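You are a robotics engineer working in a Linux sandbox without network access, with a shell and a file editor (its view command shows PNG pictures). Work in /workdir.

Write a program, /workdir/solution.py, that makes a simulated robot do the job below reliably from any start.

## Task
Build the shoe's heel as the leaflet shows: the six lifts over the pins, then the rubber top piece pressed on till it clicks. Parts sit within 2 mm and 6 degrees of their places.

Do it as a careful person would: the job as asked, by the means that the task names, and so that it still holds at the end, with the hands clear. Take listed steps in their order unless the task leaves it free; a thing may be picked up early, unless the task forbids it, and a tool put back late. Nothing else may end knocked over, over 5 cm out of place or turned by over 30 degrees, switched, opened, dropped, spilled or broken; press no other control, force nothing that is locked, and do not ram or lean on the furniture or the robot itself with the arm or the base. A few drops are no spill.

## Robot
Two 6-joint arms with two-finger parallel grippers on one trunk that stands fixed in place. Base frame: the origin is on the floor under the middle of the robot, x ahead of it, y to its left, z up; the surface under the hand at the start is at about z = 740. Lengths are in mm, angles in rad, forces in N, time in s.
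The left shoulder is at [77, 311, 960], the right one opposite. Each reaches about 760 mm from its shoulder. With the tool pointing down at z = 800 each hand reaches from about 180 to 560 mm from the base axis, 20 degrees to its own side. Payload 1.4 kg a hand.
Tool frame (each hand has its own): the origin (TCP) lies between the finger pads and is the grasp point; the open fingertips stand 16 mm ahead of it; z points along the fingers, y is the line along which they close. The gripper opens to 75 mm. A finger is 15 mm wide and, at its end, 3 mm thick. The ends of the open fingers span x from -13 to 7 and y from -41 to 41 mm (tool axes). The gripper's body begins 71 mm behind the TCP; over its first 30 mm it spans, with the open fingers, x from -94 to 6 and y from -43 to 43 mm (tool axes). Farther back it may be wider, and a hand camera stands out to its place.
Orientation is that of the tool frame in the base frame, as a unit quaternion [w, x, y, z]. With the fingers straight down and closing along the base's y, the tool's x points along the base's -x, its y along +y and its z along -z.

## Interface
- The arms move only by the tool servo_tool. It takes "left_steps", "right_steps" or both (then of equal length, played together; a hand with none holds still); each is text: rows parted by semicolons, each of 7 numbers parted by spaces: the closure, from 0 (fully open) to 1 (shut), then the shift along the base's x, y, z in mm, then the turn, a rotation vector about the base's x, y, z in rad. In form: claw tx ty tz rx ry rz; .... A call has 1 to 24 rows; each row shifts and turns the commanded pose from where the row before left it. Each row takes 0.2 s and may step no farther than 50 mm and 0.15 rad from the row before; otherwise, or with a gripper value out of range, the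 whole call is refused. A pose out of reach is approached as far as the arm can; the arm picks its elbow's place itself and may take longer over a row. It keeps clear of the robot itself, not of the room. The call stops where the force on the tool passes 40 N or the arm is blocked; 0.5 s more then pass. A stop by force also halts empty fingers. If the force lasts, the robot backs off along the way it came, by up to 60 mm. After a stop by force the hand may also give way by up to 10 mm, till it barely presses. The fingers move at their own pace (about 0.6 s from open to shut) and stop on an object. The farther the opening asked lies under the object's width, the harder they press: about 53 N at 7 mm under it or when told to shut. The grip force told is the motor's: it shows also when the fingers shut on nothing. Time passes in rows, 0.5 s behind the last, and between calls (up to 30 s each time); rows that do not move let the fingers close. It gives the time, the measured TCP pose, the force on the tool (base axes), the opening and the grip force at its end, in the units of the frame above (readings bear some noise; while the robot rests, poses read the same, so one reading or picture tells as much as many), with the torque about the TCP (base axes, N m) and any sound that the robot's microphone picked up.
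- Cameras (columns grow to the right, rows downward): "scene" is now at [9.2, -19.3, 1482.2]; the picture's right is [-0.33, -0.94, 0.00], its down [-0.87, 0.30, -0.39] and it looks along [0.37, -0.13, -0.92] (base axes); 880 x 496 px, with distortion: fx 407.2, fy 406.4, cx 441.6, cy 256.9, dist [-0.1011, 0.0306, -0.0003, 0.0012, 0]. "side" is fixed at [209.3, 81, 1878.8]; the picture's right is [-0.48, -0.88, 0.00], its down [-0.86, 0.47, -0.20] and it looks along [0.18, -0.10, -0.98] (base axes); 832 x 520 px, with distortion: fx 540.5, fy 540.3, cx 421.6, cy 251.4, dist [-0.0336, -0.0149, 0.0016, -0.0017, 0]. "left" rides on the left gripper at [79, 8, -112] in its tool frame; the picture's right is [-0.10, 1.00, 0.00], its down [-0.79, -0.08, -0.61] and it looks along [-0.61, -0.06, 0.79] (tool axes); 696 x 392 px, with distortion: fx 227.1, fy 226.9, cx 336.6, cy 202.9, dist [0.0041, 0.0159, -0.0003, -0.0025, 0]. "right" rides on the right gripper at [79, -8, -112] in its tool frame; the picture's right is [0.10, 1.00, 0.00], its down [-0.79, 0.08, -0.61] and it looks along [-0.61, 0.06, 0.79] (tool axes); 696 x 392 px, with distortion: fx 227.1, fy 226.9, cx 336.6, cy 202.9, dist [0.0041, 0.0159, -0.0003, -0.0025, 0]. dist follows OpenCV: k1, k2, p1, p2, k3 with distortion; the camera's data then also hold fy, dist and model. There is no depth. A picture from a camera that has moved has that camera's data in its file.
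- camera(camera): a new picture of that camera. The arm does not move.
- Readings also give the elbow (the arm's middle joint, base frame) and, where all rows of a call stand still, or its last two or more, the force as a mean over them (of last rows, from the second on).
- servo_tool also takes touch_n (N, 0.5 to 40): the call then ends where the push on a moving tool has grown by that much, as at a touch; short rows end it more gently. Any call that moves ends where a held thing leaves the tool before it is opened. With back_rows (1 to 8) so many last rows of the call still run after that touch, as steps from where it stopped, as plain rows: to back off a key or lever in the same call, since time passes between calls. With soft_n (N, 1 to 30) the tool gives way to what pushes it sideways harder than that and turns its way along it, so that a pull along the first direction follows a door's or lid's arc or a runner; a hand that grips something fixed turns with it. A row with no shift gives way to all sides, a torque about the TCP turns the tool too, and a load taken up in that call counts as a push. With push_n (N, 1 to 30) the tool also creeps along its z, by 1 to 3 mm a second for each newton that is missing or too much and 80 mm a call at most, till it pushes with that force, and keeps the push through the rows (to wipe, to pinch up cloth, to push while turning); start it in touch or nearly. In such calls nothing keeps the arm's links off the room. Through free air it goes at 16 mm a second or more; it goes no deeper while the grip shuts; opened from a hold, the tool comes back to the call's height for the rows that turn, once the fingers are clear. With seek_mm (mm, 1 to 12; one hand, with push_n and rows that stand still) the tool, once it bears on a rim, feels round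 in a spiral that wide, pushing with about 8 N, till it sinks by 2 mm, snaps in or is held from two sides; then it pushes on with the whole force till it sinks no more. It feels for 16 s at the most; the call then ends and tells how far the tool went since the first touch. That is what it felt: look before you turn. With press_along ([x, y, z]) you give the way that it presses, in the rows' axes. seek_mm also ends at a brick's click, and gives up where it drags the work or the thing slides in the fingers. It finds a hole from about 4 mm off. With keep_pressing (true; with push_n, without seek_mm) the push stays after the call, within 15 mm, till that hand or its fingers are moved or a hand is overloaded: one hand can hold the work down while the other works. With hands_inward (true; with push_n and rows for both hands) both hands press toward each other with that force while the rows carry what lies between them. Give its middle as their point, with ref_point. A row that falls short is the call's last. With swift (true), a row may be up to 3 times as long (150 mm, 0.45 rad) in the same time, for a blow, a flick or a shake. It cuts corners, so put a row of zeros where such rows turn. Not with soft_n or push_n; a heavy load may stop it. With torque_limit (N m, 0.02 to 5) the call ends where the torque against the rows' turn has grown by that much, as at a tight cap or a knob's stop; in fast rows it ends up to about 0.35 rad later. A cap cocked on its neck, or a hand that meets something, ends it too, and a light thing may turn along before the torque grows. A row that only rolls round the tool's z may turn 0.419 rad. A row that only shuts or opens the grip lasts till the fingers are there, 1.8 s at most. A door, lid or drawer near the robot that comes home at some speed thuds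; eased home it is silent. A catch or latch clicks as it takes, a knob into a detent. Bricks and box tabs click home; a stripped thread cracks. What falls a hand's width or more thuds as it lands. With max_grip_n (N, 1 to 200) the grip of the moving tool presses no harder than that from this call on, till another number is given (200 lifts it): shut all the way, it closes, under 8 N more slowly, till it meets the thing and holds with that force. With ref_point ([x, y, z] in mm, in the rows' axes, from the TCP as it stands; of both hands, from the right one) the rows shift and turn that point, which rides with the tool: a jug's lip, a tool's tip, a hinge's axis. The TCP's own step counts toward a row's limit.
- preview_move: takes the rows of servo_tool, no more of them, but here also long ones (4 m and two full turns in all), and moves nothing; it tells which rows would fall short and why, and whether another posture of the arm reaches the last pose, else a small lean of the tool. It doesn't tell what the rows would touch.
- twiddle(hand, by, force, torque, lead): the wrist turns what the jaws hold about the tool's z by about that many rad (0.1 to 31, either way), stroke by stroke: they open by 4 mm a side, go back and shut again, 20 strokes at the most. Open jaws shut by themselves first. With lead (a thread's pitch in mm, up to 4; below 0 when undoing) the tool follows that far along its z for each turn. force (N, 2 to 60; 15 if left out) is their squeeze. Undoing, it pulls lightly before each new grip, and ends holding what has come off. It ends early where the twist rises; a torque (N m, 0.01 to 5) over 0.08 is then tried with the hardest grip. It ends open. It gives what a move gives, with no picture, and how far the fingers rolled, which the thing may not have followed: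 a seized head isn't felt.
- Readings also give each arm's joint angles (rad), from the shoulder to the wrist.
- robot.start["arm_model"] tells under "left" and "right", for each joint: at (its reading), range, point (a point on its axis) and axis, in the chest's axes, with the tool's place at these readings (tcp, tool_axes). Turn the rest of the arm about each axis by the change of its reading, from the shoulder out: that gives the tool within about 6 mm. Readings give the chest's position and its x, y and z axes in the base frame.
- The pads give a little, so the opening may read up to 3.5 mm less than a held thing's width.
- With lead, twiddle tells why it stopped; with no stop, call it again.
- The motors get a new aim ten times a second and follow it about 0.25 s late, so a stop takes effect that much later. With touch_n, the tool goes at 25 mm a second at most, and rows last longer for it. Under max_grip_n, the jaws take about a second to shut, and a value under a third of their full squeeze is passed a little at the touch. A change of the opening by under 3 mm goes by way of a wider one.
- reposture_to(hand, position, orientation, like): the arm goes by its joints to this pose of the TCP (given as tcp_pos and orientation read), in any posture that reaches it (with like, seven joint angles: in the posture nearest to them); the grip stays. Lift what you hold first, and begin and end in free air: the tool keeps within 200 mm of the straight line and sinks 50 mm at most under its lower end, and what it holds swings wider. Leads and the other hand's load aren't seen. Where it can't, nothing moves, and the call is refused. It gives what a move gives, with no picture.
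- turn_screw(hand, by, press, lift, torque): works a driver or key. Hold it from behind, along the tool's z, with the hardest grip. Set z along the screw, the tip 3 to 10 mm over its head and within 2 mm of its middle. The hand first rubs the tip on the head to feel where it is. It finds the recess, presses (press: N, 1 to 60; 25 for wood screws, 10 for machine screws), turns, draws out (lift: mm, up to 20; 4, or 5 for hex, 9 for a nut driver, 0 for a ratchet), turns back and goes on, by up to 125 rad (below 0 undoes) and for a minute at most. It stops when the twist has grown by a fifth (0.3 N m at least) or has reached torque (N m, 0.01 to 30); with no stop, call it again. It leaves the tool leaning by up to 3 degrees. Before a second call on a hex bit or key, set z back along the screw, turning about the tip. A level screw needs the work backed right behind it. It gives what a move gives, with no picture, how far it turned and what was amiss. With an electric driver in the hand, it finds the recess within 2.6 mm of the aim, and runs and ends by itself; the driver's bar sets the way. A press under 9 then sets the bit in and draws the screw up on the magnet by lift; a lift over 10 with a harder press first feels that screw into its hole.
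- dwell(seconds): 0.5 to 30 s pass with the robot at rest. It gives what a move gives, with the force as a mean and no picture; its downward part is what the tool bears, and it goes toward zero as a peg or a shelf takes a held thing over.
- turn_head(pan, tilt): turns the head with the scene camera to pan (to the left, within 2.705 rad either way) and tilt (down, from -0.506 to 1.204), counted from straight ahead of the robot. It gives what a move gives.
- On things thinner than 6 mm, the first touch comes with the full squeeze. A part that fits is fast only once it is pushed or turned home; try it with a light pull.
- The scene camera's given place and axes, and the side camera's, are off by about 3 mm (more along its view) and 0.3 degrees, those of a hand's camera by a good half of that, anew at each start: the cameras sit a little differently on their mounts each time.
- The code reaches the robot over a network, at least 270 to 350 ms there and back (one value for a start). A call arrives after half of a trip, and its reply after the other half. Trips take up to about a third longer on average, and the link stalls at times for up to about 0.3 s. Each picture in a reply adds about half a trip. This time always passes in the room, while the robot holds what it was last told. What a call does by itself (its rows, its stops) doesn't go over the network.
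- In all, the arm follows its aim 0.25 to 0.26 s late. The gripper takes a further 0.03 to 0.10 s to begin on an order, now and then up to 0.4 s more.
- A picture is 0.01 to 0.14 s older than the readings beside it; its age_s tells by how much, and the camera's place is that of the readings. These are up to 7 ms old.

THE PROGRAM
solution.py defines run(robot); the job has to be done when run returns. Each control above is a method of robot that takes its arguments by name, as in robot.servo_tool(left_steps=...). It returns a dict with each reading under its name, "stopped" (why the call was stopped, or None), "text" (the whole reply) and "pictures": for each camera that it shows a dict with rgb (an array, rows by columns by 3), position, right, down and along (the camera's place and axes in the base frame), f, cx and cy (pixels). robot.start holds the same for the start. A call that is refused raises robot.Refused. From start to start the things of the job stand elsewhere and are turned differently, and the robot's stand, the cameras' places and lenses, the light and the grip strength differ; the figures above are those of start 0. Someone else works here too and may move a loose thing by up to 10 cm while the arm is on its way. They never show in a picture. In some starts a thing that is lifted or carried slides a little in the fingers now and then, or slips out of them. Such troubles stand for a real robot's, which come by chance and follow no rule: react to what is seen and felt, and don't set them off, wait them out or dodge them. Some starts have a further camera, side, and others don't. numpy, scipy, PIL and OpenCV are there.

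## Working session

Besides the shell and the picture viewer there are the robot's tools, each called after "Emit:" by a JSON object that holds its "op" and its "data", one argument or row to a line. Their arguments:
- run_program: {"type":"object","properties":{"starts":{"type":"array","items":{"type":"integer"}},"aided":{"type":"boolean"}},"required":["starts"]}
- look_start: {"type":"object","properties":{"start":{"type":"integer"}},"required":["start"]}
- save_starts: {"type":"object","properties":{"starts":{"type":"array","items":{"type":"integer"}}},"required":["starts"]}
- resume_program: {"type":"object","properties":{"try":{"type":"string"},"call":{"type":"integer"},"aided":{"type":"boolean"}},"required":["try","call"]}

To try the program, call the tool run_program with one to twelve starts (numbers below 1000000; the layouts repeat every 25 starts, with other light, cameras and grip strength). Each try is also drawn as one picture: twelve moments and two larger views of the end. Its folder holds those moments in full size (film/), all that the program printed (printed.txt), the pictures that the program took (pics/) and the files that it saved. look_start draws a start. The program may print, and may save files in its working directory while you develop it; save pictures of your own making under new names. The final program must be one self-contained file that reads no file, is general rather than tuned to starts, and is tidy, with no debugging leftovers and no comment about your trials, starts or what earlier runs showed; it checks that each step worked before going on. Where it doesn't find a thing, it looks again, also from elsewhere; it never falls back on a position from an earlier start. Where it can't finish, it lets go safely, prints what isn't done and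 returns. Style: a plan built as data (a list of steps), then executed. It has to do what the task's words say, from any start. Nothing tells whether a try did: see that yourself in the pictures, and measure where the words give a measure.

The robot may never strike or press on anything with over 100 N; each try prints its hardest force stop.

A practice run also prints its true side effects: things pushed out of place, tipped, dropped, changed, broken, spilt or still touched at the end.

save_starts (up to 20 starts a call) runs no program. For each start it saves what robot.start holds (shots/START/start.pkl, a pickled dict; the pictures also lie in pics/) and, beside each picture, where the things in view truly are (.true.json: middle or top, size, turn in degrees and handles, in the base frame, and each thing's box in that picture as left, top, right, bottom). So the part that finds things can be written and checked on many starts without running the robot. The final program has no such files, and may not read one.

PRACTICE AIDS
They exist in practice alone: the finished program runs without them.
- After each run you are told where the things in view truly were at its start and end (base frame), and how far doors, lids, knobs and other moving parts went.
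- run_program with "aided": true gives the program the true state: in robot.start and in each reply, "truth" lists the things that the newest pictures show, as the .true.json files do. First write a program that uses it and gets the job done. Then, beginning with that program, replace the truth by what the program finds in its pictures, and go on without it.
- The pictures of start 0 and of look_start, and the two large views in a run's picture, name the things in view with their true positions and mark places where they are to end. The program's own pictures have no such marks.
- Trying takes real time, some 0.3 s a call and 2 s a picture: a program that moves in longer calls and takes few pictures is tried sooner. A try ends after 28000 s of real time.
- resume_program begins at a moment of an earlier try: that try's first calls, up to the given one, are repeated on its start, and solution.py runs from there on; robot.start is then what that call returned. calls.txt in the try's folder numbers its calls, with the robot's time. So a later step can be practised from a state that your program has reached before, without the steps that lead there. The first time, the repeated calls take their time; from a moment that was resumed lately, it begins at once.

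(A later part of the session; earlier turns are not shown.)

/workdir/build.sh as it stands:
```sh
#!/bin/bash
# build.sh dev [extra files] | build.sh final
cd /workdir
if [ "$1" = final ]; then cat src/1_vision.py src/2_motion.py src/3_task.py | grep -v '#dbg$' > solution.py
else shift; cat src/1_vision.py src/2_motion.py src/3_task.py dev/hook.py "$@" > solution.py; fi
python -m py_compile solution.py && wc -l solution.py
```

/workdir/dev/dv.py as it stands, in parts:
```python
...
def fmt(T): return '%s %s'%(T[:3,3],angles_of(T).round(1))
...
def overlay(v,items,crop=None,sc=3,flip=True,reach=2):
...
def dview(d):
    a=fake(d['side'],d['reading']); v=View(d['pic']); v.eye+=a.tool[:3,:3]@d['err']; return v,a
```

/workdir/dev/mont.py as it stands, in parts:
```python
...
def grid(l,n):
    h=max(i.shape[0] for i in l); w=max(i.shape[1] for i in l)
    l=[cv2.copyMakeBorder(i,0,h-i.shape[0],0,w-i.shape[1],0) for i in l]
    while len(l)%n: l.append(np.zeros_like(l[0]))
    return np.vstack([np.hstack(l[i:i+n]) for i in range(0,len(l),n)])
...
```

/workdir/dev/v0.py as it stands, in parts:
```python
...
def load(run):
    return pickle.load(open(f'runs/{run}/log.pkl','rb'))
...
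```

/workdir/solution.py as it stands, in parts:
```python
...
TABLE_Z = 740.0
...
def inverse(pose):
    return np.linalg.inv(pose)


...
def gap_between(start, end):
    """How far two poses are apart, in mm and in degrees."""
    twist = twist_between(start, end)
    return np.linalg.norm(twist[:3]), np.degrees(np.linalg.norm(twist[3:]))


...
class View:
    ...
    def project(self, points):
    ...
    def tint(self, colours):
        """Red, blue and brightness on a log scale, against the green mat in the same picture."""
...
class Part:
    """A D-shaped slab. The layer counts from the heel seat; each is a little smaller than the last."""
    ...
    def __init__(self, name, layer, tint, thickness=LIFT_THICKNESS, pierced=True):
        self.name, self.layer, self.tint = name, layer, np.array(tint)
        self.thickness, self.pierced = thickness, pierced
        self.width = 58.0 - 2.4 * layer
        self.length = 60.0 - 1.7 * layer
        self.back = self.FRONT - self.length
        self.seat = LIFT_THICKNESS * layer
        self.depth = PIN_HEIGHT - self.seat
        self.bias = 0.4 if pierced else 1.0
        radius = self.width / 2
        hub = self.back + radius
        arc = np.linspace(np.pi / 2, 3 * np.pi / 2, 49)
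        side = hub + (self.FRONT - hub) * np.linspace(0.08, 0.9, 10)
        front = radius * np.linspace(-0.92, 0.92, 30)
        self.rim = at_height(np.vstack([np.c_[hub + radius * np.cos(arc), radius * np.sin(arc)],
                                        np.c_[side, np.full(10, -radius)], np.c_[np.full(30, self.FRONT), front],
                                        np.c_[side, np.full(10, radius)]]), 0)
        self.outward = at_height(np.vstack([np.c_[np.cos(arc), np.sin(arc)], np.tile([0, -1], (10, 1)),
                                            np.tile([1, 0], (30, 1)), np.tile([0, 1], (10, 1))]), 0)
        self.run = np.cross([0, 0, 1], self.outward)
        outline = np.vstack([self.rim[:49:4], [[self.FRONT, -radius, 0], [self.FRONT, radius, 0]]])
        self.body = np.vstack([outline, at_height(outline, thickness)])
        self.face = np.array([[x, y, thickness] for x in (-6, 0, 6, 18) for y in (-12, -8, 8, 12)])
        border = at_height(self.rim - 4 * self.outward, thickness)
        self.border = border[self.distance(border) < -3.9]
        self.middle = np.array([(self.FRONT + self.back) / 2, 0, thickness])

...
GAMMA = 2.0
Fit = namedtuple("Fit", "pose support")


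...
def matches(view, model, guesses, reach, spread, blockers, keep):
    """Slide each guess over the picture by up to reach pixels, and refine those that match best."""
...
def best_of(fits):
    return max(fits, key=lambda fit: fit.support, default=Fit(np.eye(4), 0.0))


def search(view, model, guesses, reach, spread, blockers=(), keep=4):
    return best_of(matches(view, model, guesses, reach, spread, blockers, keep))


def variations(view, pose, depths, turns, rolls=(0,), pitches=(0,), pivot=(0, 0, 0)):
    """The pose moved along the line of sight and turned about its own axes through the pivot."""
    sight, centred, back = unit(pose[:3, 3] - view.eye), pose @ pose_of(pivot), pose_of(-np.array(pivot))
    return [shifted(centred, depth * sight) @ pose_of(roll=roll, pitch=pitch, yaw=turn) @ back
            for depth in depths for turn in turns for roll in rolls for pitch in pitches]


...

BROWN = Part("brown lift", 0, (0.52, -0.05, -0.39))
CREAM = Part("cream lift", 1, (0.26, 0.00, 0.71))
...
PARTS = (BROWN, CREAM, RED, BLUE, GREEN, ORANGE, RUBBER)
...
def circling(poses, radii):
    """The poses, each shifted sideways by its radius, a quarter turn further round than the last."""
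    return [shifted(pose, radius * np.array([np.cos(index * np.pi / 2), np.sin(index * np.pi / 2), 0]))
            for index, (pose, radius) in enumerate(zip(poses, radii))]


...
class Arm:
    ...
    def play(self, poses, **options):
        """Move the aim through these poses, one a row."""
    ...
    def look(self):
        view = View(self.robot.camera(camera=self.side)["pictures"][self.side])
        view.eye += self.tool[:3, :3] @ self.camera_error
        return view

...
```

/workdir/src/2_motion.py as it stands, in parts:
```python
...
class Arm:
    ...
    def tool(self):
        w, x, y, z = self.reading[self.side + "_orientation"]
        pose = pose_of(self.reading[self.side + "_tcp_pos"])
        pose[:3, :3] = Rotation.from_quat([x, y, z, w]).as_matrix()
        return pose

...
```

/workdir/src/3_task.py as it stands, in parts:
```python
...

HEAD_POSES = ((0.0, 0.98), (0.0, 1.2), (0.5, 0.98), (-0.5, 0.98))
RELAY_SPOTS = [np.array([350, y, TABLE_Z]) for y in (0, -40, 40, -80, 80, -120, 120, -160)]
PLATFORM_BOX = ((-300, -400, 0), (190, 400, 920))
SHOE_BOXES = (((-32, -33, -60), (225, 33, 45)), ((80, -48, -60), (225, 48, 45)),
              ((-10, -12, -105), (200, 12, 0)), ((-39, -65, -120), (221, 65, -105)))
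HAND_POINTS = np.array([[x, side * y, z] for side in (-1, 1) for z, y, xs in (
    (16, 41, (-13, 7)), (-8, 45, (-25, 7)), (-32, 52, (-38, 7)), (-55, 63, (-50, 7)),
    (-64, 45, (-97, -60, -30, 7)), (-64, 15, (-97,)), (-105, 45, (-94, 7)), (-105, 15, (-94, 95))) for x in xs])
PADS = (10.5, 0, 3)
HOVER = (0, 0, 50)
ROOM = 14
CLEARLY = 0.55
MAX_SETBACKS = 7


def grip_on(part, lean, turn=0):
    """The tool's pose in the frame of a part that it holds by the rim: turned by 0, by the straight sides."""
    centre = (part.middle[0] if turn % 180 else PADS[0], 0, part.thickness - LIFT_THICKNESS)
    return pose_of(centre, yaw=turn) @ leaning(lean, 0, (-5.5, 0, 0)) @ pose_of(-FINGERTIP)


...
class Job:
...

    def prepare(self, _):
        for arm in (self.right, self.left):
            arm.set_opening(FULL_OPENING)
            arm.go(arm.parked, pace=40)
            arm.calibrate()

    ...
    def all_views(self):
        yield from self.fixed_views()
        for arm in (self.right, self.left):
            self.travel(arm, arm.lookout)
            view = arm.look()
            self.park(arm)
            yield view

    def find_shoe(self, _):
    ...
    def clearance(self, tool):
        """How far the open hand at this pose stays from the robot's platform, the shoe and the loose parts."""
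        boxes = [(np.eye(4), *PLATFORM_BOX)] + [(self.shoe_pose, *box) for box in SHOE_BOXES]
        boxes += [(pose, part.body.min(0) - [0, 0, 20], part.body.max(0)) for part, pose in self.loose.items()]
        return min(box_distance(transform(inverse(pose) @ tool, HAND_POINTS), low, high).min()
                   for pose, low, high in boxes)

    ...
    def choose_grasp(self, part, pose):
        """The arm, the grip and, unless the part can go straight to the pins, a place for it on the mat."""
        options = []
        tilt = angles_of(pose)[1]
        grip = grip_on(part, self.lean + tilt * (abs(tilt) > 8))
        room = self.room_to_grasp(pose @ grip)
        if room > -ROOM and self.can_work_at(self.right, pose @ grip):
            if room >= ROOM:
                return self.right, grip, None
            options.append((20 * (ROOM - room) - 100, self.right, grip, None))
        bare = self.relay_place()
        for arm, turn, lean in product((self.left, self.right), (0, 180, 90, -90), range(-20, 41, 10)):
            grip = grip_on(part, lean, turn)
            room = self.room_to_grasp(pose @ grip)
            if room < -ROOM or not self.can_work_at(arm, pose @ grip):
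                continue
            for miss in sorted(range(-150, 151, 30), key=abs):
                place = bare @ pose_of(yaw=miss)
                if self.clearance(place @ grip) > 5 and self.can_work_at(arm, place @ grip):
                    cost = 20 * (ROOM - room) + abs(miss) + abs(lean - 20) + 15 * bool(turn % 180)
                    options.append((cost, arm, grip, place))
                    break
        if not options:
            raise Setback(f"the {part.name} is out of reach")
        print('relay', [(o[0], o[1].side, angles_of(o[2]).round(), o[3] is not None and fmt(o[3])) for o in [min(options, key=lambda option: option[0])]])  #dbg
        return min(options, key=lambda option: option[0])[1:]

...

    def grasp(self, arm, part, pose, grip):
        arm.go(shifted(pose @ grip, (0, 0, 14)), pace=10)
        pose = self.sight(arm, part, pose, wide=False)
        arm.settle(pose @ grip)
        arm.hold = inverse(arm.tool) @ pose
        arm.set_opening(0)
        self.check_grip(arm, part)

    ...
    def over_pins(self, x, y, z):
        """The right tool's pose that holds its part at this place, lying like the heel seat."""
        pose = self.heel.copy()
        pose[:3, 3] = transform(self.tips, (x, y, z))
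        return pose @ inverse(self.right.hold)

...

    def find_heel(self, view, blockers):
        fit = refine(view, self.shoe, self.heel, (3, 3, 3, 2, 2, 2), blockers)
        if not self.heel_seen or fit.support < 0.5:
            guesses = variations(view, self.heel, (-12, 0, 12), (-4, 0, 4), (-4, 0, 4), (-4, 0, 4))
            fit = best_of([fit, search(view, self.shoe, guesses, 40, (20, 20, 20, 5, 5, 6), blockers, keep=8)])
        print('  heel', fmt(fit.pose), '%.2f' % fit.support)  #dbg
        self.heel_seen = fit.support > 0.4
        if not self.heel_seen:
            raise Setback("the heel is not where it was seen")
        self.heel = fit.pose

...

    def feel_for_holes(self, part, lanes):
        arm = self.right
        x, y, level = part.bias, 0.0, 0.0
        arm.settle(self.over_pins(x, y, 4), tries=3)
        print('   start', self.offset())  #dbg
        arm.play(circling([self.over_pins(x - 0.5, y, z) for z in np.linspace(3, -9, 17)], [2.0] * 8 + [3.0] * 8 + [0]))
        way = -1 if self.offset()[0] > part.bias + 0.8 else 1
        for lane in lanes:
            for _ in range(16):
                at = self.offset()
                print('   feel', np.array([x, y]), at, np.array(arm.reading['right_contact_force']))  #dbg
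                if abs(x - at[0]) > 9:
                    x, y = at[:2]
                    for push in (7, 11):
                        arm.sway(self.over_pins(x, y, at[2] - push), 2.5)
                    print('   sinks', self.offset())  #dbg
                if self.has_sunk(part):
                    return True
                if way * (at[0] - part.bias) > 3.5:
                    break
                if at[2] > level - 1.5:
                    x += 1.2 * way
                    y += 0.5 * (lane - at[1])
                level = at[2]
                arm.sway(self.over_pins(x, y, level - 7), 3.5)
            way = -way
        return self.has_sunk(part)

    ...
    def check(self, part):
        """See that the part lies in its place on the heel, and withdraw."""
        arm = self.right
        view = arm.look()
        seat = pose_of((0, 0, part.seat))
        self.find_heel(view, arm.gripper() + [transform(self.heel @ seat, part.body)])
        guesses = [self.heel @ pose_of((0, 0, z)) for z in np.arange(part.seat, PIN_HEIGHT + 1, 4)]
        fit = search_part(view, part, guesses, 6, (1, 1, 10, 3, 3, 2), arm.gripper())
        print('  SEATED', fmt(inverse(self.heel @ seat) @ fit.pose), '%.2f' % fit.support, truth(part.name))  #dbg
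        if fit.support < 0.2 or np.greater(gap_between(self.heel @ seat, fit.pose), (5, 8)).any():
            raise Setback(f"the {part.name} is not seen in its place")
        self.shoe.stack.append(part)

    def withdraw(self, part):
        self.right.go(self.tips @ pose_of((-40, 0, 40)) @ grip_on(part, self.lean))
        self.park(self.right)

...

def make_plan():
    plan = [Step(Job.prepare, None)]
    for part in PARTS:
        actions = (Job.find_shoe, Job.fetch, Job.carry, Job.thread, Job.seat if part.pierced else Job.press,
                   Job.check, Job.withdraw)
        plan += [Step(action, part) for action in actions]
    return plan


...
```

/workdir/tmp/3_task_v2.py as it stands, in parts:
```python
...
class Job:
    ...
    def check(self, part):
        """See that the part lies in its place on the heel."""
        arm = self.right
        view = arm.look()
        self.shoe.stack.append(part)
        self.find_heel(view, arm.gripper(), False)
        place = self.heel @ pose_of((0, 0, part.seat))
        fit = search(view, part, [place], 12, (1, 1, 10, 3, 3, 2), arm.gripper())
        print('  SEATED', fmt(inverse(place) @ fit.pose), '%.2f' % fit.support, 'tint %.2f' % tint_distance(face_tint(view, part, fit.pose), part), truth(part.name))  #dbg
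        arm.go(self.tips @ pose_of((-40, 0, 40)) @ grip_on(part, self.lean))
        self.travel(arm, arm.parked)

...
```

```bash
cd /workdir; export OMP_NUM_THREADS=1 OPENBLAS_NUM_THREADS=1; cat > dev/t_hold.py <<'E'
# alternatives of the in-hand fit where it jumped: RUN:part:step
exec(open('dev/dv.py').read()); exec(open('src/3_task.py').read())
import re
def nums(s): return np.array(list(map(float,re.findall(r'-?\d+\.?\d*(?:e-?\d+)?',s))))
ims=[]
for arg in sys.argv[1:]:
    r,name,step=arg.split(':'); part=next(p for p in PARTS if p.name.startswith(name))
    lines=open(f'runs/{r}/out.txt').read().split('\n'); L=pickle.load(open(f'runs/{r}/log.pkl','rb'))
    err=nums(next(l for l in lines if l.startswith('mount right')))[:3]; lean=nums(next(l for l in lines if l.startswith('lean')))[0]
    i=next(i for i,l in enumerate(lines) if l.startswith(f'== {step} {name}') and any(m.startswith('  hold') for m in lines[i+1:i+3])); call=int(lines[i].split()[-1])
    call=next(c for c in range(call+1,len(L)) if L[c][0]=='camera'); rd=L[call-1][2]
    v,a=dview(dict(side='right',reading=rd,pic=L[call][2]['pictures']['right'],err=err))
    G=a.tool@inverse(grip_on(part,lean))
    F=list(matches(v,part,variations(v,G,(-5,0,5),(0,),(0,),range(-24,25,6),PADS),16,(5,5,5,4,6,4),(),10))
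    print(arg,[l for l in lines[i-12:i+3] if l.startswith('  hold')])
    for f in sorted(F,key=lambda f:-f.support)[:7]: print('   ',fmt(inverse(G)@f.pose),'%.2f'%f.support)
    P=best_of(F).pose; x,y=v.project(P[:3,3]).astype(int); ims.append(overlay(v,[(part,P,())],(x-65,y-65,x+65,y+65),sc=3))
cv2.imwrite('tmp/a.png',grid(ims,3))
E
python dev/t_hold.py 018_start112:gre:seat 018_start3:gre:seat 019_start114:gre:seat 018_start113:gre:seat 019_start503:cre:carry 018_start104:cre:carry
```

```text
018_start112:gre:seat ['  hold 46.9 [ 0.16  1.64 -0.33] [-0.2 -0.2 -0.1] 0.69 tip [ 5.4  -1.1   1.13]', '  hold 46.9 [ 0.98 -0.18 -0.31] [-0.3 -0.5 -0.3] 0.63 tip [ 4.44 -0.9   1.39]', '  hold 46.9 [2.99 0.37 0.72] [-0.9  4.9 -1.3] 0.59 tip [ 1.41 -1.25  0.77]']
    [ 3.38  1.26 -0.53] [-1.5  4.3 -1.6] 0.59
    [ 3.51  1.27 -0.65] [-1.5  4.2 -1.6] 0.59
    [1.41 1.38 1.27] [-0.8  5.3 -0.6] 0.57
    [ 1.19  0.91 -1.39] [-0.9 -0.8 -0.6] 0.57
    [ 1.07  0.92 -1.28] [-0.9 -0.7 -0.6] 0.57
    [-4.84  0.74 -5.33] [  1.7 -25.    2.5] 0.45
    [-5.02  0.75 -5.13] [  1.8 -24.7   2.5] 0.45
018_start3:gre:seat ['  hold 46.8 [-7.63 -0.58 -3.52] [  1.1 -13.8   2.7] 0.61 tip [13.19  0.23  0.57]']
    [-0.76  0.09  0.84] [-0.1  8.3 -0.5] 0.70
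    [-8.17 -0.84 -1.8 ] [ 1.4 -5.7  2.8] 0.61
    [-6.53 -0.89 -4.25] [ 1.3 -9.8  2.5] 0.52
    [-6.83 -0.85 -4.06] [ 1.1 -9.7  2.2] 0.51
    [-6.25 -0.91 -4.49] [  0.5 -10.    1. ] 0.51
    [-8.37 -0.27 -6.69] [  0.8 -19.5   1.3] 0.48
    [-3.13  0.4  -5.47] [ 1.1 -8.4  2. ] 0.48
019_start114:gre:seat ['  hold 46.7 [0.83 1.08 0.69] [ 0.1 -0.1 -0.8] 0.72 tip [4.76 0.12 0.28]', '  hold 46.7 [ 0.65  0.15 -0.76] [ 0.1 -0.1  0.3] 0.69 tip [ 4.11 -0.05  1.04]', '  hold 46.7 [2.58 0.33 1.43] [ 0.   5.2 -0. ] 0.64 tip [ 1.56 -0.38 -0.25]']
    [3.56 0.4  0.32] [ 0.   5.1 -0.5] 0.64
    [3.45 0.39 0.4 ] [ 0.   5.2 -0.5] 0.64
    [ 0.45  0.08 -0.36] [ 0.1  0.3 -0.5] 0.63
    [ 0.33  0.07 -0.27] [ 0.1  0.4 -0.5] 0.63
    [ 7.66  3.14 -9.74] [  0.1 -13.8  -0.5] 0.46
    [-6.55  0.03 -4.6 ] [  0.5 -20.1  -0.1] 0.45
    [ 1.4  -3.11  9.41] [ 2.3 20.4  4.1] 0.44
018_start113:gre:seat ['  hold 46.8 [3.2  0.39 1.17] [-0.3  5.2 -0.4] 0.61 tip [ 0.71 -0.91 -0.11]']
    [ 0.72  0.61 -0.17] [-0.5 -0.1 -0.2] 0.63
    [4.28 0.92 0.18] [-0.8  4.6 -0.7] 0.61
    [4.08 0.9  0.31] [-0.8  4.6 -0.7] 0.61
    [-8.93 -0.44  0.48] [ -0.1 -10.5   0.5] 0.54
    [-4.01 -0.02 -4.84] [  0.6 -18.5   1.7] 0.52
    [-4.12 -0.04 -4.75] [  0.7 -18.4   1.7] 0.52
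    [-3.88 -0.01 -4.94] [  0.6 -18.7   1.7] 0.52
019_start503:cre:carry ['  hold 54.2 [-2.35  0.39 -0.67] [ 0.1 -4.6  0.3] 0.80 tip [ 7.43 -0.29  0.29]']
    [-2.42  0.26 -0.89] [ 0.1 -4.9  0.1] 0.80
    [-2.32  0.27 -0.96] [ 0.1 -5.   0.2] 0.80
    [-2.37  0.27 -0.92] [ 0.1 -4.9  0.2] 0.80
    [-2.34  0.27 -0.94] [ 0.1 -4.9  0.2] 0.80
    [ 0.31  0.3  -0.47] [-0.6 -0.8 -1.1] 0.67
    [ 0.27  0.3  -0.45] [-0.6 -0.8 -1.1] 0.67
    [ 0.35  0.3  -0.51] [-0.6 -0.8 -1.1] 0.67
018_start104:cre:carry ['  hold 54.2 [-2.42  0.84  0.29] [-0.3 -4.7  0.6] 0.80 tip [ 7.83 -0.36 -0.29]']
    [-2.76  0.28 -0.4 ] [-0.4 -4.7  0.7] 0.80
    [-2.83  0.27 -0.35] [-0.4 -4.7  0.7] 0.80
    [-2.78  0.27 -0.39] [-0.4 -4.7  0.7] 0.80
    [-2.82  0.27 -0.36] [-0.4 -4.7  0.7] 0.80
    [-0.16  0.31  0.12] [-1.  -0.6 -0.4] 0.69
    [-0.19  0.31  0.14] [-1.  -0.6 -0.4] 0.69
    [-0.11  0.31  0.09] [-1.  -0.7 -0.4] 0.69
```

View /workdir/tmp/a.png

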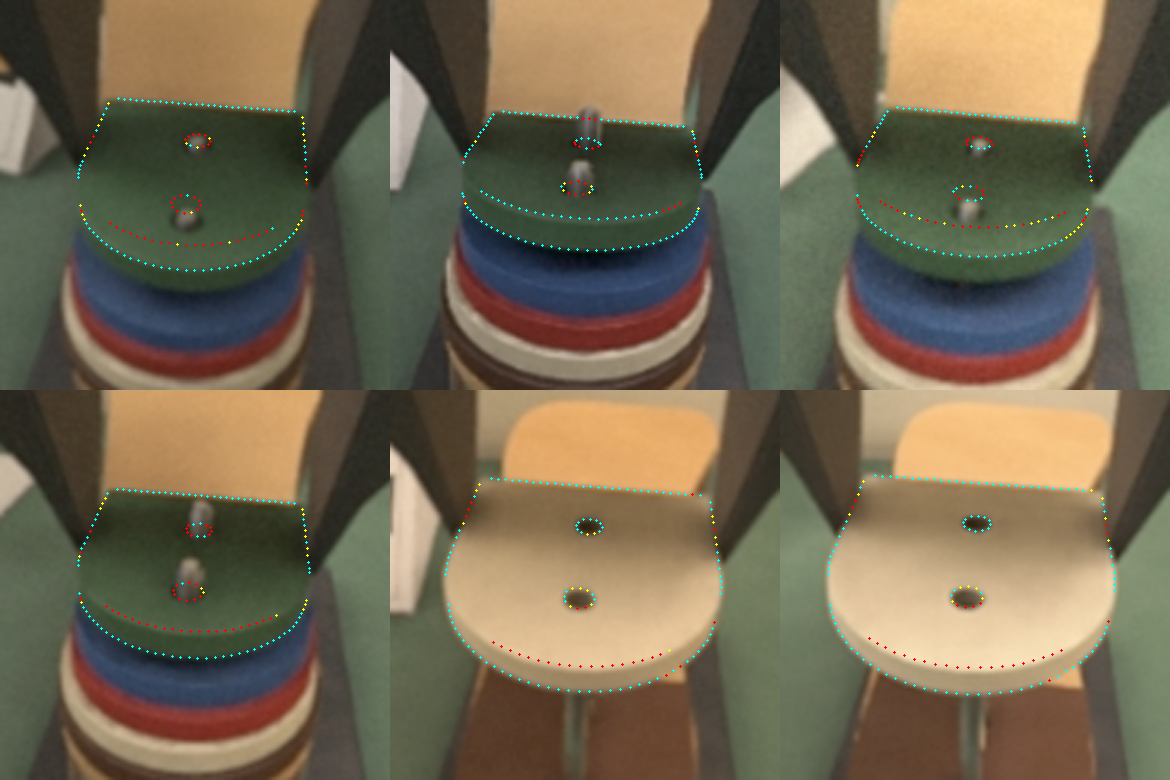

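```bash
cd /workdir; export OMP_NUM_THREADS=1 OPENBLAS_NUM_THREADS=1
python - <<'E'
p='src/3_task.py'; s=open(p).read()
def rep(a,b):
    global s
    assert s.count(a)==1,(s.count(a),a)
    s=s.replace(a,b)
rep('''        view = arm.look()
        guesses = variations(view, arm.tool @ arm.hold, (-5, 0, 5), (0,), (0,), range(-24, 25, 6), PADS)
        fit = search(view, part, guesses, 16, (5, 5, 5, 4, 6, 4), keep=6)
''','''        view, expected, spread = arm.look(), arm.tool @ arm.hold, (5, 5, 5, 4, 6, 4)
        guesses = variations(view, expected, (-5, 0, 5), (0,), (0,), range(-24, 25, 6), PADS)
        fit = max(matches(view, part, guesses, 16, spread, (), keep=8), default=NO_FIT,
                  key=lambda fit: fit.support - 0.01 * min(5, gap_between(expected, fit.pose)[1]))
''')
old=s[s.index("HEAD_POSES ="):s.index("def grip_on(")]
rep(old,'''HEAD_POSES = ((0.0, 0.98), (0.0, 1.2), (0.5, 0.98), (-0.5, 0.98))
RELAY_SPOTS = [np.array([350, y, TABLE_Z]) for y in (0, -40, 40, -80, 80, -120, 120, -160)]

# What the hand keeps clear of: the robot's platform; the shoe's heel, its forepart, its post and its plate.
PLATFORM_BOX = ((-300, -400, 0), (190, 400, 920))
SHOE_BOXES = (((-32, -33, -60), (225, 33, 45)), ((80, -48, -60), (225, 48, 45)),
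              ((-10, -12, -105), (200, 12, 0)), ((-39, -65, -120), (221, 65, -105)))
HAND_POINTS = np.array([[x, side * y, z] for side in (-1, 1) for z, y, xs in (
    (16, 41, (-13, 7)), (-8, 45, (-25, 7)), (-32, 52, (-38, 7)), (-55, 63, (-50, 7)),
    (-64, 45, (-97, -60, -30, 7)), (-64, 15, (-97,)), (-105, 45, (-94, 7)), (-105, 15, (-94, 95))) for x in xs])

PADS = (10.5, 0, 3)  # where the pads press, in the part's frame
HOVER = (0, 0, 50)   # from where a hand looks before it goes down
ROOM = 14            # the clearance that a grasp should have
RELAY_COST = 100     # what the way by the mat counts against a cramped grasp
CLEARLY = 0.55       # the support at which the head looks no further
MAX_SETBACKS = 7     # for each part


''')
rep("options.append((20 * (ROOM - room) - 100, self.right, grip, None))","options.append((20 * (ROOM - room), self.right, grip, None))")
rep("cost = 20 * (ROOM - room) + abs(miss)","cost = RELAY_COST + 20 * (ROOM - room) + abs(miss)")
rep("boxes = [(np.eye(4), *PLATFORM_BOX)] + [(self.shoe_pose, *box) for box in SHOE_BOXES]\n",
    "boxes = [(np.eye(4), *PLATFORM_BOX)]\n        boxes += [(self.shoe_pose, *box) for box in SHOE_BOXES if self.shoe_pose is not None]\n")
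rep('"""See that the part lies in its place on the heel, and withdraw."""','"""See that the part lies in its place on the heel."""')
rep('''    def feel_for_holes(self, part, lanes):
        arm = self.right
''','''    def feel_for_holes(self, part, lanes):
        """Go down circling; if the part stays on the tips, creep along each lane in turn, pressing lightly."""
        arm = self.right
''')
rep('''        arm.play(circling([self.over_pins(x - 0.5, y, z) for z in np.linspace(3, -9, 17)], [2.0] * 8 + [3.0] * 8 + [0]))
''','''        descent = [self.over_pins(x - 0.5, y, z) for z in np.linspace(3, -9, 17)]
        arm.play(circling(descent, [2.0] * 8 + [3.0] * 8 + [0]))
''')
rep('''                if abs(x - at[0]) > 9:
''','''                if abs(x - at[0]) > 9:  # it no longer follows the aim: the pins have caught it
''')
rep('''    def grasp(self, arm, part, pose, grip):
''','''    def grasp(self, arm, part, pose, grip):
        """Look again from close above the part, go down and grip it."""
''')
rep('''    def find_heel(self, view, blockers):
''','''    def find_heel(self, view, blockers):
        """Fit the shoe to a picture of the right hand's camera."""
''')
rep('''    def prepare(self, _):
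''','''    def prepare(self, _):
        """Open the hands, take them out of the head's view and check their cameras."""
''')
rep('''def make_plan():
''','''def make_plan():
    """The steps in the leaflet's order."""
''')
open(p,'w').write(s)
p='src/1_vision.py'; s=open(p).read()
rep('''Fit = namedtuple("Fit", "pose support")
''','''Fit = namedtuple("Fit", "pose support")  # the support, 0 to 1, is how well the picture bears the pose out
NO_FIT = Fit(np.eye(4), 0.0)
''')
rep("default=Fit(np.eye(4), 0.0))","default=NO_FIT)")
rep('''BROWN = Part("brown lift"''','''# The parts in the leaflet's order, each with its tint.
BROWN = Part("brown lift"''')
rep('''        self.bias = 0.4 if pierced else 1.0
''','''        self.bias = 0.4 if pierced else 1.0  # how far toward the toe it is aimed
''')
open(p,'w').write(s)
E
./build.sh final; awk 'length>120{print FILENAME": "FNR": "length}' solution.py; tail -32 solution.py
```

```text
1119 solution.py


Step = namedtuple("Step", "action part")


def make_plan():
    """The steps in the leaflet's order."""
    plan = [Step(Job.prepare, None)]
    for part in PARTS:
        actions = (Job.find_shoe, Job.fetch, Job.carry, Job.thread, Job.seat if part.pierced else Job.press,
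                   Job.check, Job.withdraw)
        plan += [Step(action, part) for action in actions]
    return plan


def run(robot):
    """Carry out the plan. After a setback, free the hands and take up the first part that is not yet on."""
    job, plan, setbacks = Job(robot), make_plan(), Counter()
    steps = list(plan)
    while steps:
        action, part = steps.pop(0)
        try:
            action(job, part)
        except (Setback, robot.Refused) as setback:
            print(f"Setback: {setback}")
            done = len(job.shoe.stack)
            setbacks[done] += 1
            steps = [Step(Job.free_hands, None)] if setbacks[done] <= MAX_SETBACKS + 2 else []
            if setbacks[done] <= MAX_SETBACKS:
                steps += [step for step in plan if step.part in PARTS[done:]]
    missing = PARTS[len(job.shoe.stack):]
    print("Not done: " + ", ".join(part.name for part in missing) if missing else "The heel is built.")
```

Emit:
{"op": "run_program", "data": {
  "starts": [70012,81013,92014,103015,214000,325001,436002,547003,658004,769005,880006,991007]
}}

```text
start 70012: the program ran to its end; ended at 587 s after 291 calls; force stops 0; side effects: none; picture: runs/020_start70012/film.png
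truly, at the start (base frame, mm): upturned shoe middle [563.0, -56.0, 820.0], turned -72.0 degrees; brown heel lift middle [536.0, -385.0, 761.0], turned -83.0 degrees; cream heel lift middle [454.0, 273.0, 761.0], turned -103.0 degrees; red heel lift middle [448.0, -291.0, 761.0], turned -76.0 degrees; blue heel lift middle [547.0, 180.0, 761.0], turned -96.0 degrees; green heel lift middle [456.0, 181.0, 761.0], turned -81.0 degrees; orange heel lift middle [542.0, -294.0, 761.0], turned -100.0 degrees; rubber top piece middle [551.0, 272.0, 762.0], turned -91.0 degrees; heel lift board middle [491.0, -338.0, 749.0], turned -91.0 degrees; cream tray middle [383.0, 735.0, 757.0], turned -90.0 degrees; heel lift board middle [499.0, 226.0, 749.0], turned -91.0 degrees
truly, at the end (base frame, mm): upturned shoe middle [563.0, -56.0, 820.0], turned -72.0 degrees; brown heel lift middle [476.0, -84.0, 861.0], turned -73.0 degrees; cream heel lift middle [476.0, -84.0, 867.0], turned -73.0 degrees; red heel lift middle [477.0, -84.0, 873.0], turned -72.0 degrees; blue heel lift middle [478.0, -84.0, 879.0], turned -72.0 degrees; green heel lift middle [479.0, -83.0, 885.0], turned -73.0 degrees; orange heel lift middle [480.0, -83.0, 891.0], turned -72.0 degrees; rubber top piece middle [480.0, -83.0, 899.0], turned -72.0 degrees; heel lift board middle [491.0, -338.0, 749.0], turned -91.0 degrees; cream tray middle [383.0, 735.0, 757.0], turned -90.0 degrees; heel lift board middle [499.0, 226.0, 749.0], turned -91.0 degrees
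The heel is built.

start 81013: the program ran to its end; ended at 632 s after 299 calls; force stops 0; side effects: none; picture: runs/020_start81013/film.png
truly, at the start (base frame, mm): upturned shoe middle [584.0, -49.0, 820.0], turned -83.0 degrees; brown heel lift middle [539.0, -376.0, 761.0], turned -79.0 degrees; cream heel lift middle [449.0, 274.0, 761.0], turned -100.0 degrees; red heel lift middle [444.0, -288.0, 761.0], turned -72.0 degrees; blue heel lift middle [546.0, 186.0, 761.0], turned -93.0 degrees; green heel lift middle [455.0, 183.0, 761.0], turned -78.0 degrees; orange heel lift middle [538.0, -285.0, 761.0], turned -96.0 degrees; rubber top piece middle [545.0, 278.0, 762.0], turned -88.0 degrees; heel lift board middle [496.0, 230.0, 749.0], turned -88.0 degrees; heel lift board middle [490.0, -333.0, 749.0], turned -87.0 degrees
truly, at the end (base frame, mm): upturned shoe middle [584.0, -49.0, 820.0], turned -83.0 degrees; brown heel lift middle [492.0, -61.0, 861.0], turned -83.0 degrees; cream heel lift middle [494.0, -61.0, 867.0], turned -83.0 degrees; red heel lift middle [495.0, -60.0, 873.0], turned -83.0 degrees; blue heel lift middle [496.0, -61.0, 879.0], turned -83.0 degrees; green heel lift middle [496.0, -60.0, 885.0], turned -83.0 degrees; orange heel lift middle [497.0, -60.0, 891.0], turned -83.0 degrees; rubber top piece middle [498.0, -60.0, 899.0], turned -83.0 degrees; heel lift board middle [490.0, -333.0, 749.0], turned -87.0 degrees; cream tray middle [383.0, 735.0, 757.0], turned -90.0 degrees; heel lift board middle [496.0, 230.0, 749.0], turned -88.0 degrees
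The heel is built.

start 92014: the program ran to its end; ended at 609 s after 299 calls; force stops 0; side effects: none; picture: runs/020_start92014/film.png
truly, at the start (base frame, mm): upturned shoe middle [578.0, -47.0, 820.0], turned -86.0 degrees; brown heel lift middle [536.0, -317.0, 761.0], turned -71.0 degrees; cream heel lift middle [460.0, 269.0, 761.0], turned -102.0 degrees; red heel lift middle [430.0, -243.0, 761.0], turned -64.0 degrees; blue heel lift middle [555.0, 178.0, 761.0], turned -95.0 degrees; green heel lift middle [464.0, 178.0, 761.0], turned -80.0 degrees; orange heel lift middle [523.0, -226.0, 761.0], turned -88.0 degrees; rubber top piece middle [557.0, 270.0, 762.0], turned -90.0 degrees; heel lift board middle [506.0, 224.0, 749.0], turned -90.0 degrees; heel lift board middle [482.0, -280.0, 749.0], turned -79.0 degrees
truly, at the end (base frame, mm): upturned shoe middle [578.0, -47.0, 820.0], turned -86.0 degrees; brown heel lift middle [487.0, -53.0, 861.0], turned -85.0 degrees; cream heel lift middle [488.0, -54.0, 867.0], turned -86.0 degrees; red heel lift middle [489.0, -54.0, 873.0], turned -85.0 degrees; blue heel lift middle [490.0, -53.0, 879.0], turned -85.0 degrees; green heel lift middle [491.0, -54.0, 885.0], turned -86.0 degrees; orange heel lift middle [492.0, -53.0, 891.0], turned -85.0 degrees; rubber top piece middle [492.0, -53.0, 899.0], turned -85.0 degrees; heel lift board middle [482.0, -280.0, 749.0], turned -79.0 degrees; cream tray middle [383.0, 735.0, 757.0], turned -90.0 degrees; heel lift board middle [506.0, 224.0, 749.0], turned -90.0 degrees
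The heel is built.

start 103015: the program ran to its end; ended at 676 s after 323 calls; force stops 0; side effects: none; picture: runs/020_start103015/film.png
truly, at the start (base frame, mm): upturned shoe middle [582.0, -41.0, 820.0], turned -105.0 degrees; brown heel lift middle [548.0, -352.0, 761.0], turned -66.0 degrees; cream heel lift middle [444.0, 270.0, 761.0], turned -94.0 degrees; red heel lift middle [435.0, -289.0, 761.0], turned -59.0 degrees; blue heel lift middle [550.0, 193.0, 761.0], turned -87.0 degrees; green heel lift middle [459.0, 181.0, 761.0], turned -72.0 degrees; orange heel lift middle [526.0, -263.0, 761.0], turned -83.0 degrees; rubber top piece middle [539.0, 285.0, 762.0], turned -82.0 degrees; cream tray middle [383.0, 735.0, 757.0], turned -90.0 degrees; heel lift board middle [491.0, -321.0, 749.0], turned -74.0 degrees; heel lift board middle [495.0, 232.0, 749.0], turned -82.0 degrees
truly, at the end (base frame, mm): upturned shoe middle [582.0, -41.0, 820.0], turned -105.0 degrees; brown heel lift middle [494.0, -18.0, 861.0], turned -105.0 degrees; cream heel lift middle [495.0, -19.0, 867.0], turned -104.0 degrees; red heel lift middle [496.0, -19.0, 873.0], turned -104.0 degrees; blue heel lift middle [496.0, -19.0, 879.0], turned -104.0 degrees; green heel lift middle [497.0, -19.0, 885.0], turned -104.0 degrees; orange heel lift middle [498.0, -19.0, 891.0], turned -104.0 degrees; rubber top piece middle [498.0, -20.0, 899.0], turned -104.0 degrees; heel lift board middle [491.0, -321.0, 749.0], turned -74.0 degrees; cream tray middle [383.0, 735.0, 757.0], turned -90.0 degrees; heel lift board middle [495.0, 232.0, 749.0], turned -82.0 degrees
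The heel is built.

start 214000: the program ran to its end; ended at 582 s after 284 calls; force stops 0; side effects: none; picture: runs/020_start214000/film.png
truly, at the start (base frame, mm): upturned shoe middle [575.0, -56.0, 820.0], turned -99.0 degrees; brown heel lift middle [524.0, -373.0, 761.0], turned -97.0 degrees; cream heel lift middle [458.0, 256.0, 761.0], turned -95.0 degrees; red heel lift middle [461.0, -261.0, 761.0], turned -90.0 degrees; blue heel lift middle [563.0, 177.0, 761.0], turned -88.0 degrees; green heel lift middle [472.0, 166.0, 761.0], turned -73.0 degrees; orange heel lift middle [552.0, -286.0, 761.0], turned -114.0 degrees; rubber top piece middle [553.0, 268.0, 762.0], turned -83.0 degrees; heel lift board middle [492.0, -317.0, 749.0], turned -105.0 degrees; cream tray middle [383.0, 735.0, 757.0], turned -90.0 degrees; heel lift board middle [508.0, 216.0, 749.0], turned -83.0 degrees
truly, at the end (base frame, mm): upturned shoe middle [575.0, -56.0, 820.0], turned -99.0 degrees; brown heel lift middle [485.0, -42.0, 861.0], turned -99.0 degrees; cream heel lift middle [485.0, -42.0, 867.0], turned -99.0 degrees; red heel lift middle [487.0, -42.0, 873.0], turned -99.0 degrees; blue heel lift middle [487.0, -43.0, 879.0], turned -100.0 degrees; green heel lift middle [488.0, -42.0, 885.0], turned -100.0 degrees; orange heel lift middle [489.0, -42.0, 891.0], turned -99.0 degrees; rubber top piece middle [490.0, -43.0, 899.0], turned -99.0 degrees; heel lift board middle [492.0, -317.0, 749.0], turned -105.0 degrees; cream tray middle [383.0, 735.0, 757.0], turned -90.0 degrees; heel lift board middle [508.0, 216.0, 749.0], turned -83.0 degrees
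Setback: the left arm stopped: stopped in row 9 (left hand): the held thing left the tool; the commanded pose is now the measured one
The heel is built.

start 325001: the program ran to its end; ended at 619 s after 292 calls; force stops 0; side effects: none; picture: runs/020_start325001/film.png
truly, at the start (base frame, mm): upturned shoe middle [575.0, -43.0, 820.0], turned -105.0 degrees; brown heel lift middle [539.0, -358.0, 761.0], turned -85.0 degrees; cream heel lift middle [466.0, 280.0, 761.0], turned -115.0 degrees; red heel lift middle [454.0, -261.0, 761.0], turned -78.0 degrees; blue heel lift middle [537.0, 170.0, 761.0], turned -108.0 degrees; green heel lift middle [449.0, 190.0, 761.0], turned -93.0 degrees; orange heel lift middle [548.0, -268.0, 761.0], turned -102.0 degrees; rubber top piece middle [560.0, 259.0, 762.0], turned -103.0 degrees; heel lift board middle [496.0, -310.0, 749.0], turned -93.0 degrees; cream tray middle [383.0, 735.0, 757.0], turned -90.0 degrees; heel lift board middle [500.0, 225.0, 749.0], turned -103.0 degrees
truly, at the end (base frame, mm): upturned shoe middle [575.0, -43.0, 820.0], turned -105.0 degrees; brown heel lift middle [486.0, -20.0, 861.0], turned -105.0 degrees; cream heel lift middle [487.0, -20.0, 867.0], turned -105.0 degrees; red heel lift middle [488.0, -21.0, 873.0], turned -105.0 degrees; blue heel lift middle [489.0, -21.0, 879.0], turned -105.0 degrees; green heel lift middle [490.0, -20.0, 885.0], turned -104.0 degrees; orange heel lift middle [491.0, -21.0, 891.0], turned -105.0 degrees; rubber top piece middle [491.0, -21.0, 899.0], turned -105.0 degrees; heel lift board middle [496.0, -310.0, 749.0], turned -93.0 degrees; cream tray middle [383.0, 735.0, 757.0], turned -90.0 degrees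; heel lift board middle [500.0, 225.0, 749.0], turned -103.0 degrees
The heel is built.

start 436002: the program ran to its end; ended at 708 s after 340 calls; force stops 0; side effects: none; picture: runs/020_start436002/film.png
truly, at the start (base frame, mm): upturned shoe middle [574.0, -13.0, 820.0], turned -91.0 degrees; brown heel lift middle [518.0, -376.0, 761.0], turned -96.0 degrees; cream heel lift middle [450.0, 258.0, 761.0], turned -88.0 degrees; red heel lift middle [453.0, -264.0, 761.0], turned -89.0 degrees; blue heel lift middle [563.0, 191.0, 761.0], turned -81.0 degrees; green heel lift middle [474.0, 170.0, 761.0], turned -66.0 degrees; orange heel lift middle [545.0, -288.0, 761.0], turned -113.0 degrees; rubber top piece middle [544.0, 281.0, 762.0], turned -76.0 degrees; heel lift board middle [505.0, 224.0, 749.0], turned -76.0 degrees; heel lift board middle [485.0, -320.0, 749.0], turned -104.0 degrees
truly, at the end (base frame, mm): upturned shoe middle [574.0, -13.0, 820.0], turned -91.0 degrees; brown heel lift middle [483.0, -12.0, 861.0], turned -90.0 degrees; cream heel lift middle [484.0, -12.0, 867.0], turned -90.0 degrees; red heel lift middle [484.0, -12.0, 873.0], turned -90.0 degrees; blue heel lift middle [485.0, -12.0, 879.0], turned -90.0 degrees; green heel lift middle [486.0, -12.0, 885.0], turned -90.0 degrees; orange heel lift middle [487.0, -12.0, 891.0], turned -90.0 degrees; rubber top piece middle [488.0, -12.0, 899.0], turned -91.0 degrees; heel lift board middle [485.0, -320.0, 749.0], turned -104.0 degrees; cream tray middle [383.0, 735.0, 757.0], turned -90.0 degrees; heel lift board middle [505.0, 224.0, 749.0], turned -76.0 degrees
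Setback: the green lift is not where it was seen
The heel is built.

start 547003: the program ran to its end; ended at 627 s after 312 calls; force stops 0; side effects: none; picture: runs/020_start547003/film.png
truly, at the start (base frame, mm): upturned shoe middle [582.0, -55.0, 820.0], turned -96.0 degrees; brown heel lift middle [530.0, -351.0, 761.0], turned -79.0 degrees; cream heel lift middle [455.0, 262.0, 761.0], turned -97.0 degrees; red heel lift middle [436.0, -262.0, 761.0], turned -72.0 degrees; blue heel lift middle [556.0, 178.0, 761.0], turned -90.0 degrees; green heel lift middle [465.0, 172.0, 761.0], turned -75.0 degrees; orange heel lift middle [530.0, -259.0, 761.0], turned -96.0 degrees; rubber top piece middle [551.0, 270.0, 762.0], turned -85.0 degrees; heel lift board middle [482.0, -307.0, 749.0], turned -87.0 degrees; cream tray middle [383.0, 735.0, 757.0], turned -90.0 degrees; heel lift board middle [504.0, 220.0, 749.0], turned -85.0 degrees
truly, at the end (base frame, mm): upturned shoe middle [582.0, -55.0, 820.0], turned -96.0 degrees; brown heel lift middle [491.0, -46.0, 861.0], turned -96.0 degrees; cream heel lift middle [492.0, -46.0, 867.0], turned -96.0 degrees; red heel lift middle [493.0, -46.0, 873.0], turned -96.0 degrees; blue heel lift middle [493.0, -46.0, 879.0], turned -95.0 degrees; green heel lift middle [494.0, -47.0, 885.0], turned -96.0 degrees; orange heel lift middle [495.0, -46.0, 891.0], turned -95.0 degrees; rubber top piece middle [496.0, -46.0, 899.0], turned -95.0 degrees; heel lift board middle [482.0, -307.0, 749.0], turned -87.0 degrees; cream tray middle [383.0, 735.0, 757.0], turned -90.0 degrees; heel lift board middle [504.0, 220.0, 749.0], turned -85.0 degrees
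The heel is built.

start 658004: the program ran to its end; ended at 669 s after 319 calls; force stops 0; side effects: none; picture: runs/020_start658004/film.png
truly, at the start (base frame, mm): upturned shoe middle [571.0, -61.0, 820.0], turned -96.0 degrees; brown heel lift middle [559.0, -366.0, 761.0], turned -66.0 degrees; cream heel lift middle [460.0, 273.0, 761.0], turned -108.0 degrees; red heel lift middle [446.0, -302.0, 761.0], turned -59.0 degrees; blue heel lift middle [544.0, 172.0, 761.0], turned -101.0 degrees; green heel lift middle [453.0, 182.0, 761.0], turned -86.0 degrees; orange heel lift middle [537.0, -277.0, 761.0], turned -83.0 degrees; rubber top piece middle [556.0, 263.0, 762.0], turned -96.0 degrees; heel lift board middle [502.0, -335.0, 749.0], turned -74.0 degrees; cream tray middle [383.0, 735.0, 757.0], turned -90.0 degrees; heel lift board middle [500.0, 223.0, 749.0], turned -96.0 degrees
truly, at the end (base frame, mm): upturned shoe middle [571.0, -61.0, 820.0], turned -96.0 degrees; brown heel lift middle [480.0, -51.0, 861.0], turned -96.0 degrees; cream heel lift middle [480.0, -51.0, 867.0], turned -96.0 degrees; red heel lift middle [481.0, -51.0, 873.0], turned -96.0 degrees; blue heel lift middle [482.0, -52.0, 879.0], turned -96.0 degrees; green heel lift middle [483.0, -52.0, 885.0], turned -96.0 degrees; orange heel lift middle [484.0, -52.0, 891.0], turned -96.0 degrees; rubber top piece middle [485.0, -52.0, 899.0], turned -96.0 degrees; heel lift board middle [502.0, -335.0, 749.0], turned -74.0 degrees; cream tray middle [383.0, 735.0, 757.0], turned -90.0 degrees; heel lift board middle [500.0, 223.0, 749.0], turned -96.0 degrees
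The heel is built.

start 769005: the program ran to its end; ended at 607 s after 298 calls; force stops 0; side effects: none; picture: runs/020_start769005/film.png
truly, at the start (base frame, mm): upturned shoe middle [595.0, -27.0, 820.0], turned -90.0 degrees; brown heel lift middle [578.0, -372.0, 761.0], turned -74.0 degrees; cream heel lift middle [484.0, 277.0, 761.0], turned -95.0 degrees; red heel lift middle [475.0, -294.0, 761.0], turned -67.0 degrees; blue heel lift middle [588.0, 197.0, 761.0], turned -88.0 degrees; green heel lift middle [497.0, 187.0, 761.0], turned -73.0 degrees; orange heel lift middle [569.0, -281.0, 761.0], turned -91.0 degrees; rubber top piece middle [579.0, 289.0, 762.0], turned -83.0 degrees; cream tray middle [433.0, 735.0, 757.0], turned -90.0 degrees
truly, at the end (base frame, mm): upturned shoe middle [595.0, -27.0, 820.0], turned -90.0 degrees; brown heel lift middle [503.0, -26.0, 861.0], turned -90.0 degrees; cream heel lift middle [504.0, -26.0, 867.0], turned -90.0 degrees; red heel lift middle [505.0, -26.0, 873.0], turned -90.0 degrees; blue heel lift middle [505.0, -26.0, 879.0], turned -90.0 degrees; green heel lift middle [506.0, -26.0, 885.0], turned -90.0 degrees; orange heel lift middle [507.0, -27.0, 891.0], turned -90.0 degrees; rubber top piece middle [508.0, -26.0, 899.0], turned -90.0 degrees; heel lift board middle [526.0, -333.0, 749.0], turned -82.0 degrees; cream tray middle [433.0, 735.0, 757.0], turned -90.0 degrees; heel lift board middle [534.0, 237.0, 749.0], turned -83.0 degrees
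The heel is built.

start 880006: the program ran to its end; ended at 605 s after 292 calls; force stops 0; side effects: none; picture: runs/020_start880006/film.png
truly, at the start (base frame, mm): upturned shoe middle [579.0, -32.0, 820.0], turned -88.0 degrees; brown heel lift middle [546.0, -350.0, 761.0], turned -67.0 degrees; cream heel lift middle [462.0, 259.0, 761.0], turned -108.0 degrees; red heel lift middle [435.0, -284.0, 761.0], turned -60.0 degrees; blue heel lift middle [545.0, 157.0, 761.0], turned -101.0 degrees; green heel lift middle [455.0, 168.0, 761.0], turned -86.0 degrees; orange heel lift middle [527.0, -261.0, 761.0], turned -84.0 degrees; rubber top piece middle [558.0, 248.0, 762.0], turned -96.0 degrees; heel lift board middle [490.0, -318.0, 749.0], turned -75.0 degrees; cream tray middle [383.0, 735.0, 757.0], turned -90.0 degrees; heel lift board middle [502.0, 208.0, 749.0], turned -96.0 degrees
truly, at the end (base frame, mm): upturned shoe middle [579.0, -32.0, 820.0], turned -88.0 degrees; brown heel lift middle [487.0, -35.0, 861.0], turned -88.0 degrees; cream heel lift middle [488.0, -35.0, 867.0], turned -88.0 degrees; red heel lift middle [489.0, -35.0, 873.0], turned -88.0 degrees; blue heel lift middle [490.0, -35.0, 879.0], turned -88.0 degrees; green heel lift middle [491.0, -35.0, 885.0], turned -87.0 degrees; orange heel lift middle [492.0, -35.0, 891.0], turned -88.0 degrees; rubber top piece middle [492.0, -35.0, 899.0], turned -87.0 degrees; heel lift board middle [490.0, -318.0, 749.0], turned -75.0 degrees; cream tray middle [383.0, 735.0, 757.0], turned -90.0 degrees; heel lift board middle [502.0, 208.0, 749.0], turned -96.0 degrees
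The heel is built.

start 991007: the program ran to its end; ended at 684 s after 330 calls; force stops 0; side effects: none; picture: runs/020_start991007/film.png
truly, at the start (base frame, mm): upturned shoe middle [585.0, -38.0, 820.0], turned -88.0 degrees; brown heel lift middle [544.0, -360.0, 761.0], turned -74.0 degrees; cream heel lift middle [471.0, 271.0, 761.0], turned -104.0 degrees; red heel lift middle [442.0, -280.0, 761.0], turned -67.0 degrees; blue heel lift middle [562.0, 176.0, 761.0], turned -97.0 degrees; green heel lift middle [471.0, 180.0, 761.0], turned -82.0 degrees; orange heel lift middle [536.0, -269.0, 761.0], turned -91.0 degrees; rubber top piece middle [567.0, 268.0, 762.0], turned -92.0 degrees; heel lift board middle [492.0, -321.0, 749.0], turned -82.0 degrees; cream tray middle [383.0, 735.0, 757.0], turned -90.0 degrees
truly, at the end (base frame, mm): upturned shoe middle [585.0, -38.0, 820.0], turned -88.0 degrees; brown heel lift middle [493.0, -41.0, 861.0], turned -88.0 degrees; cream heel lift middle [495.0, -41.0, 867.0], turned -88.0 degrees; red heel lift middle [495.0, -42.0, 873.0], turned -88.0 degrees; blue heel lift middle [497.0, -41.0, 879.0], turned -87.0 degrees; green heel lift middle [498.0, -41.0, 885.0], turned -88.0 degrees; orange heel lift middle [498.0, -41.0, 891.0], turned -88.0 degrees; rubber top piece middle [499.0, -41.0, 899.0], turned -88.0 degrees; heel lift board middle [492.0, -321.0, 749.0], turned -82.0 degrees; cream tray middle [383.0, 735.0, 757.0], turned -90.0 degrees; heel lift board middle [515.0, 224.0, 749.0], turned -92.0 degrees
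Setback: the rubber top piece is not where it was seen
The heel is built.
```

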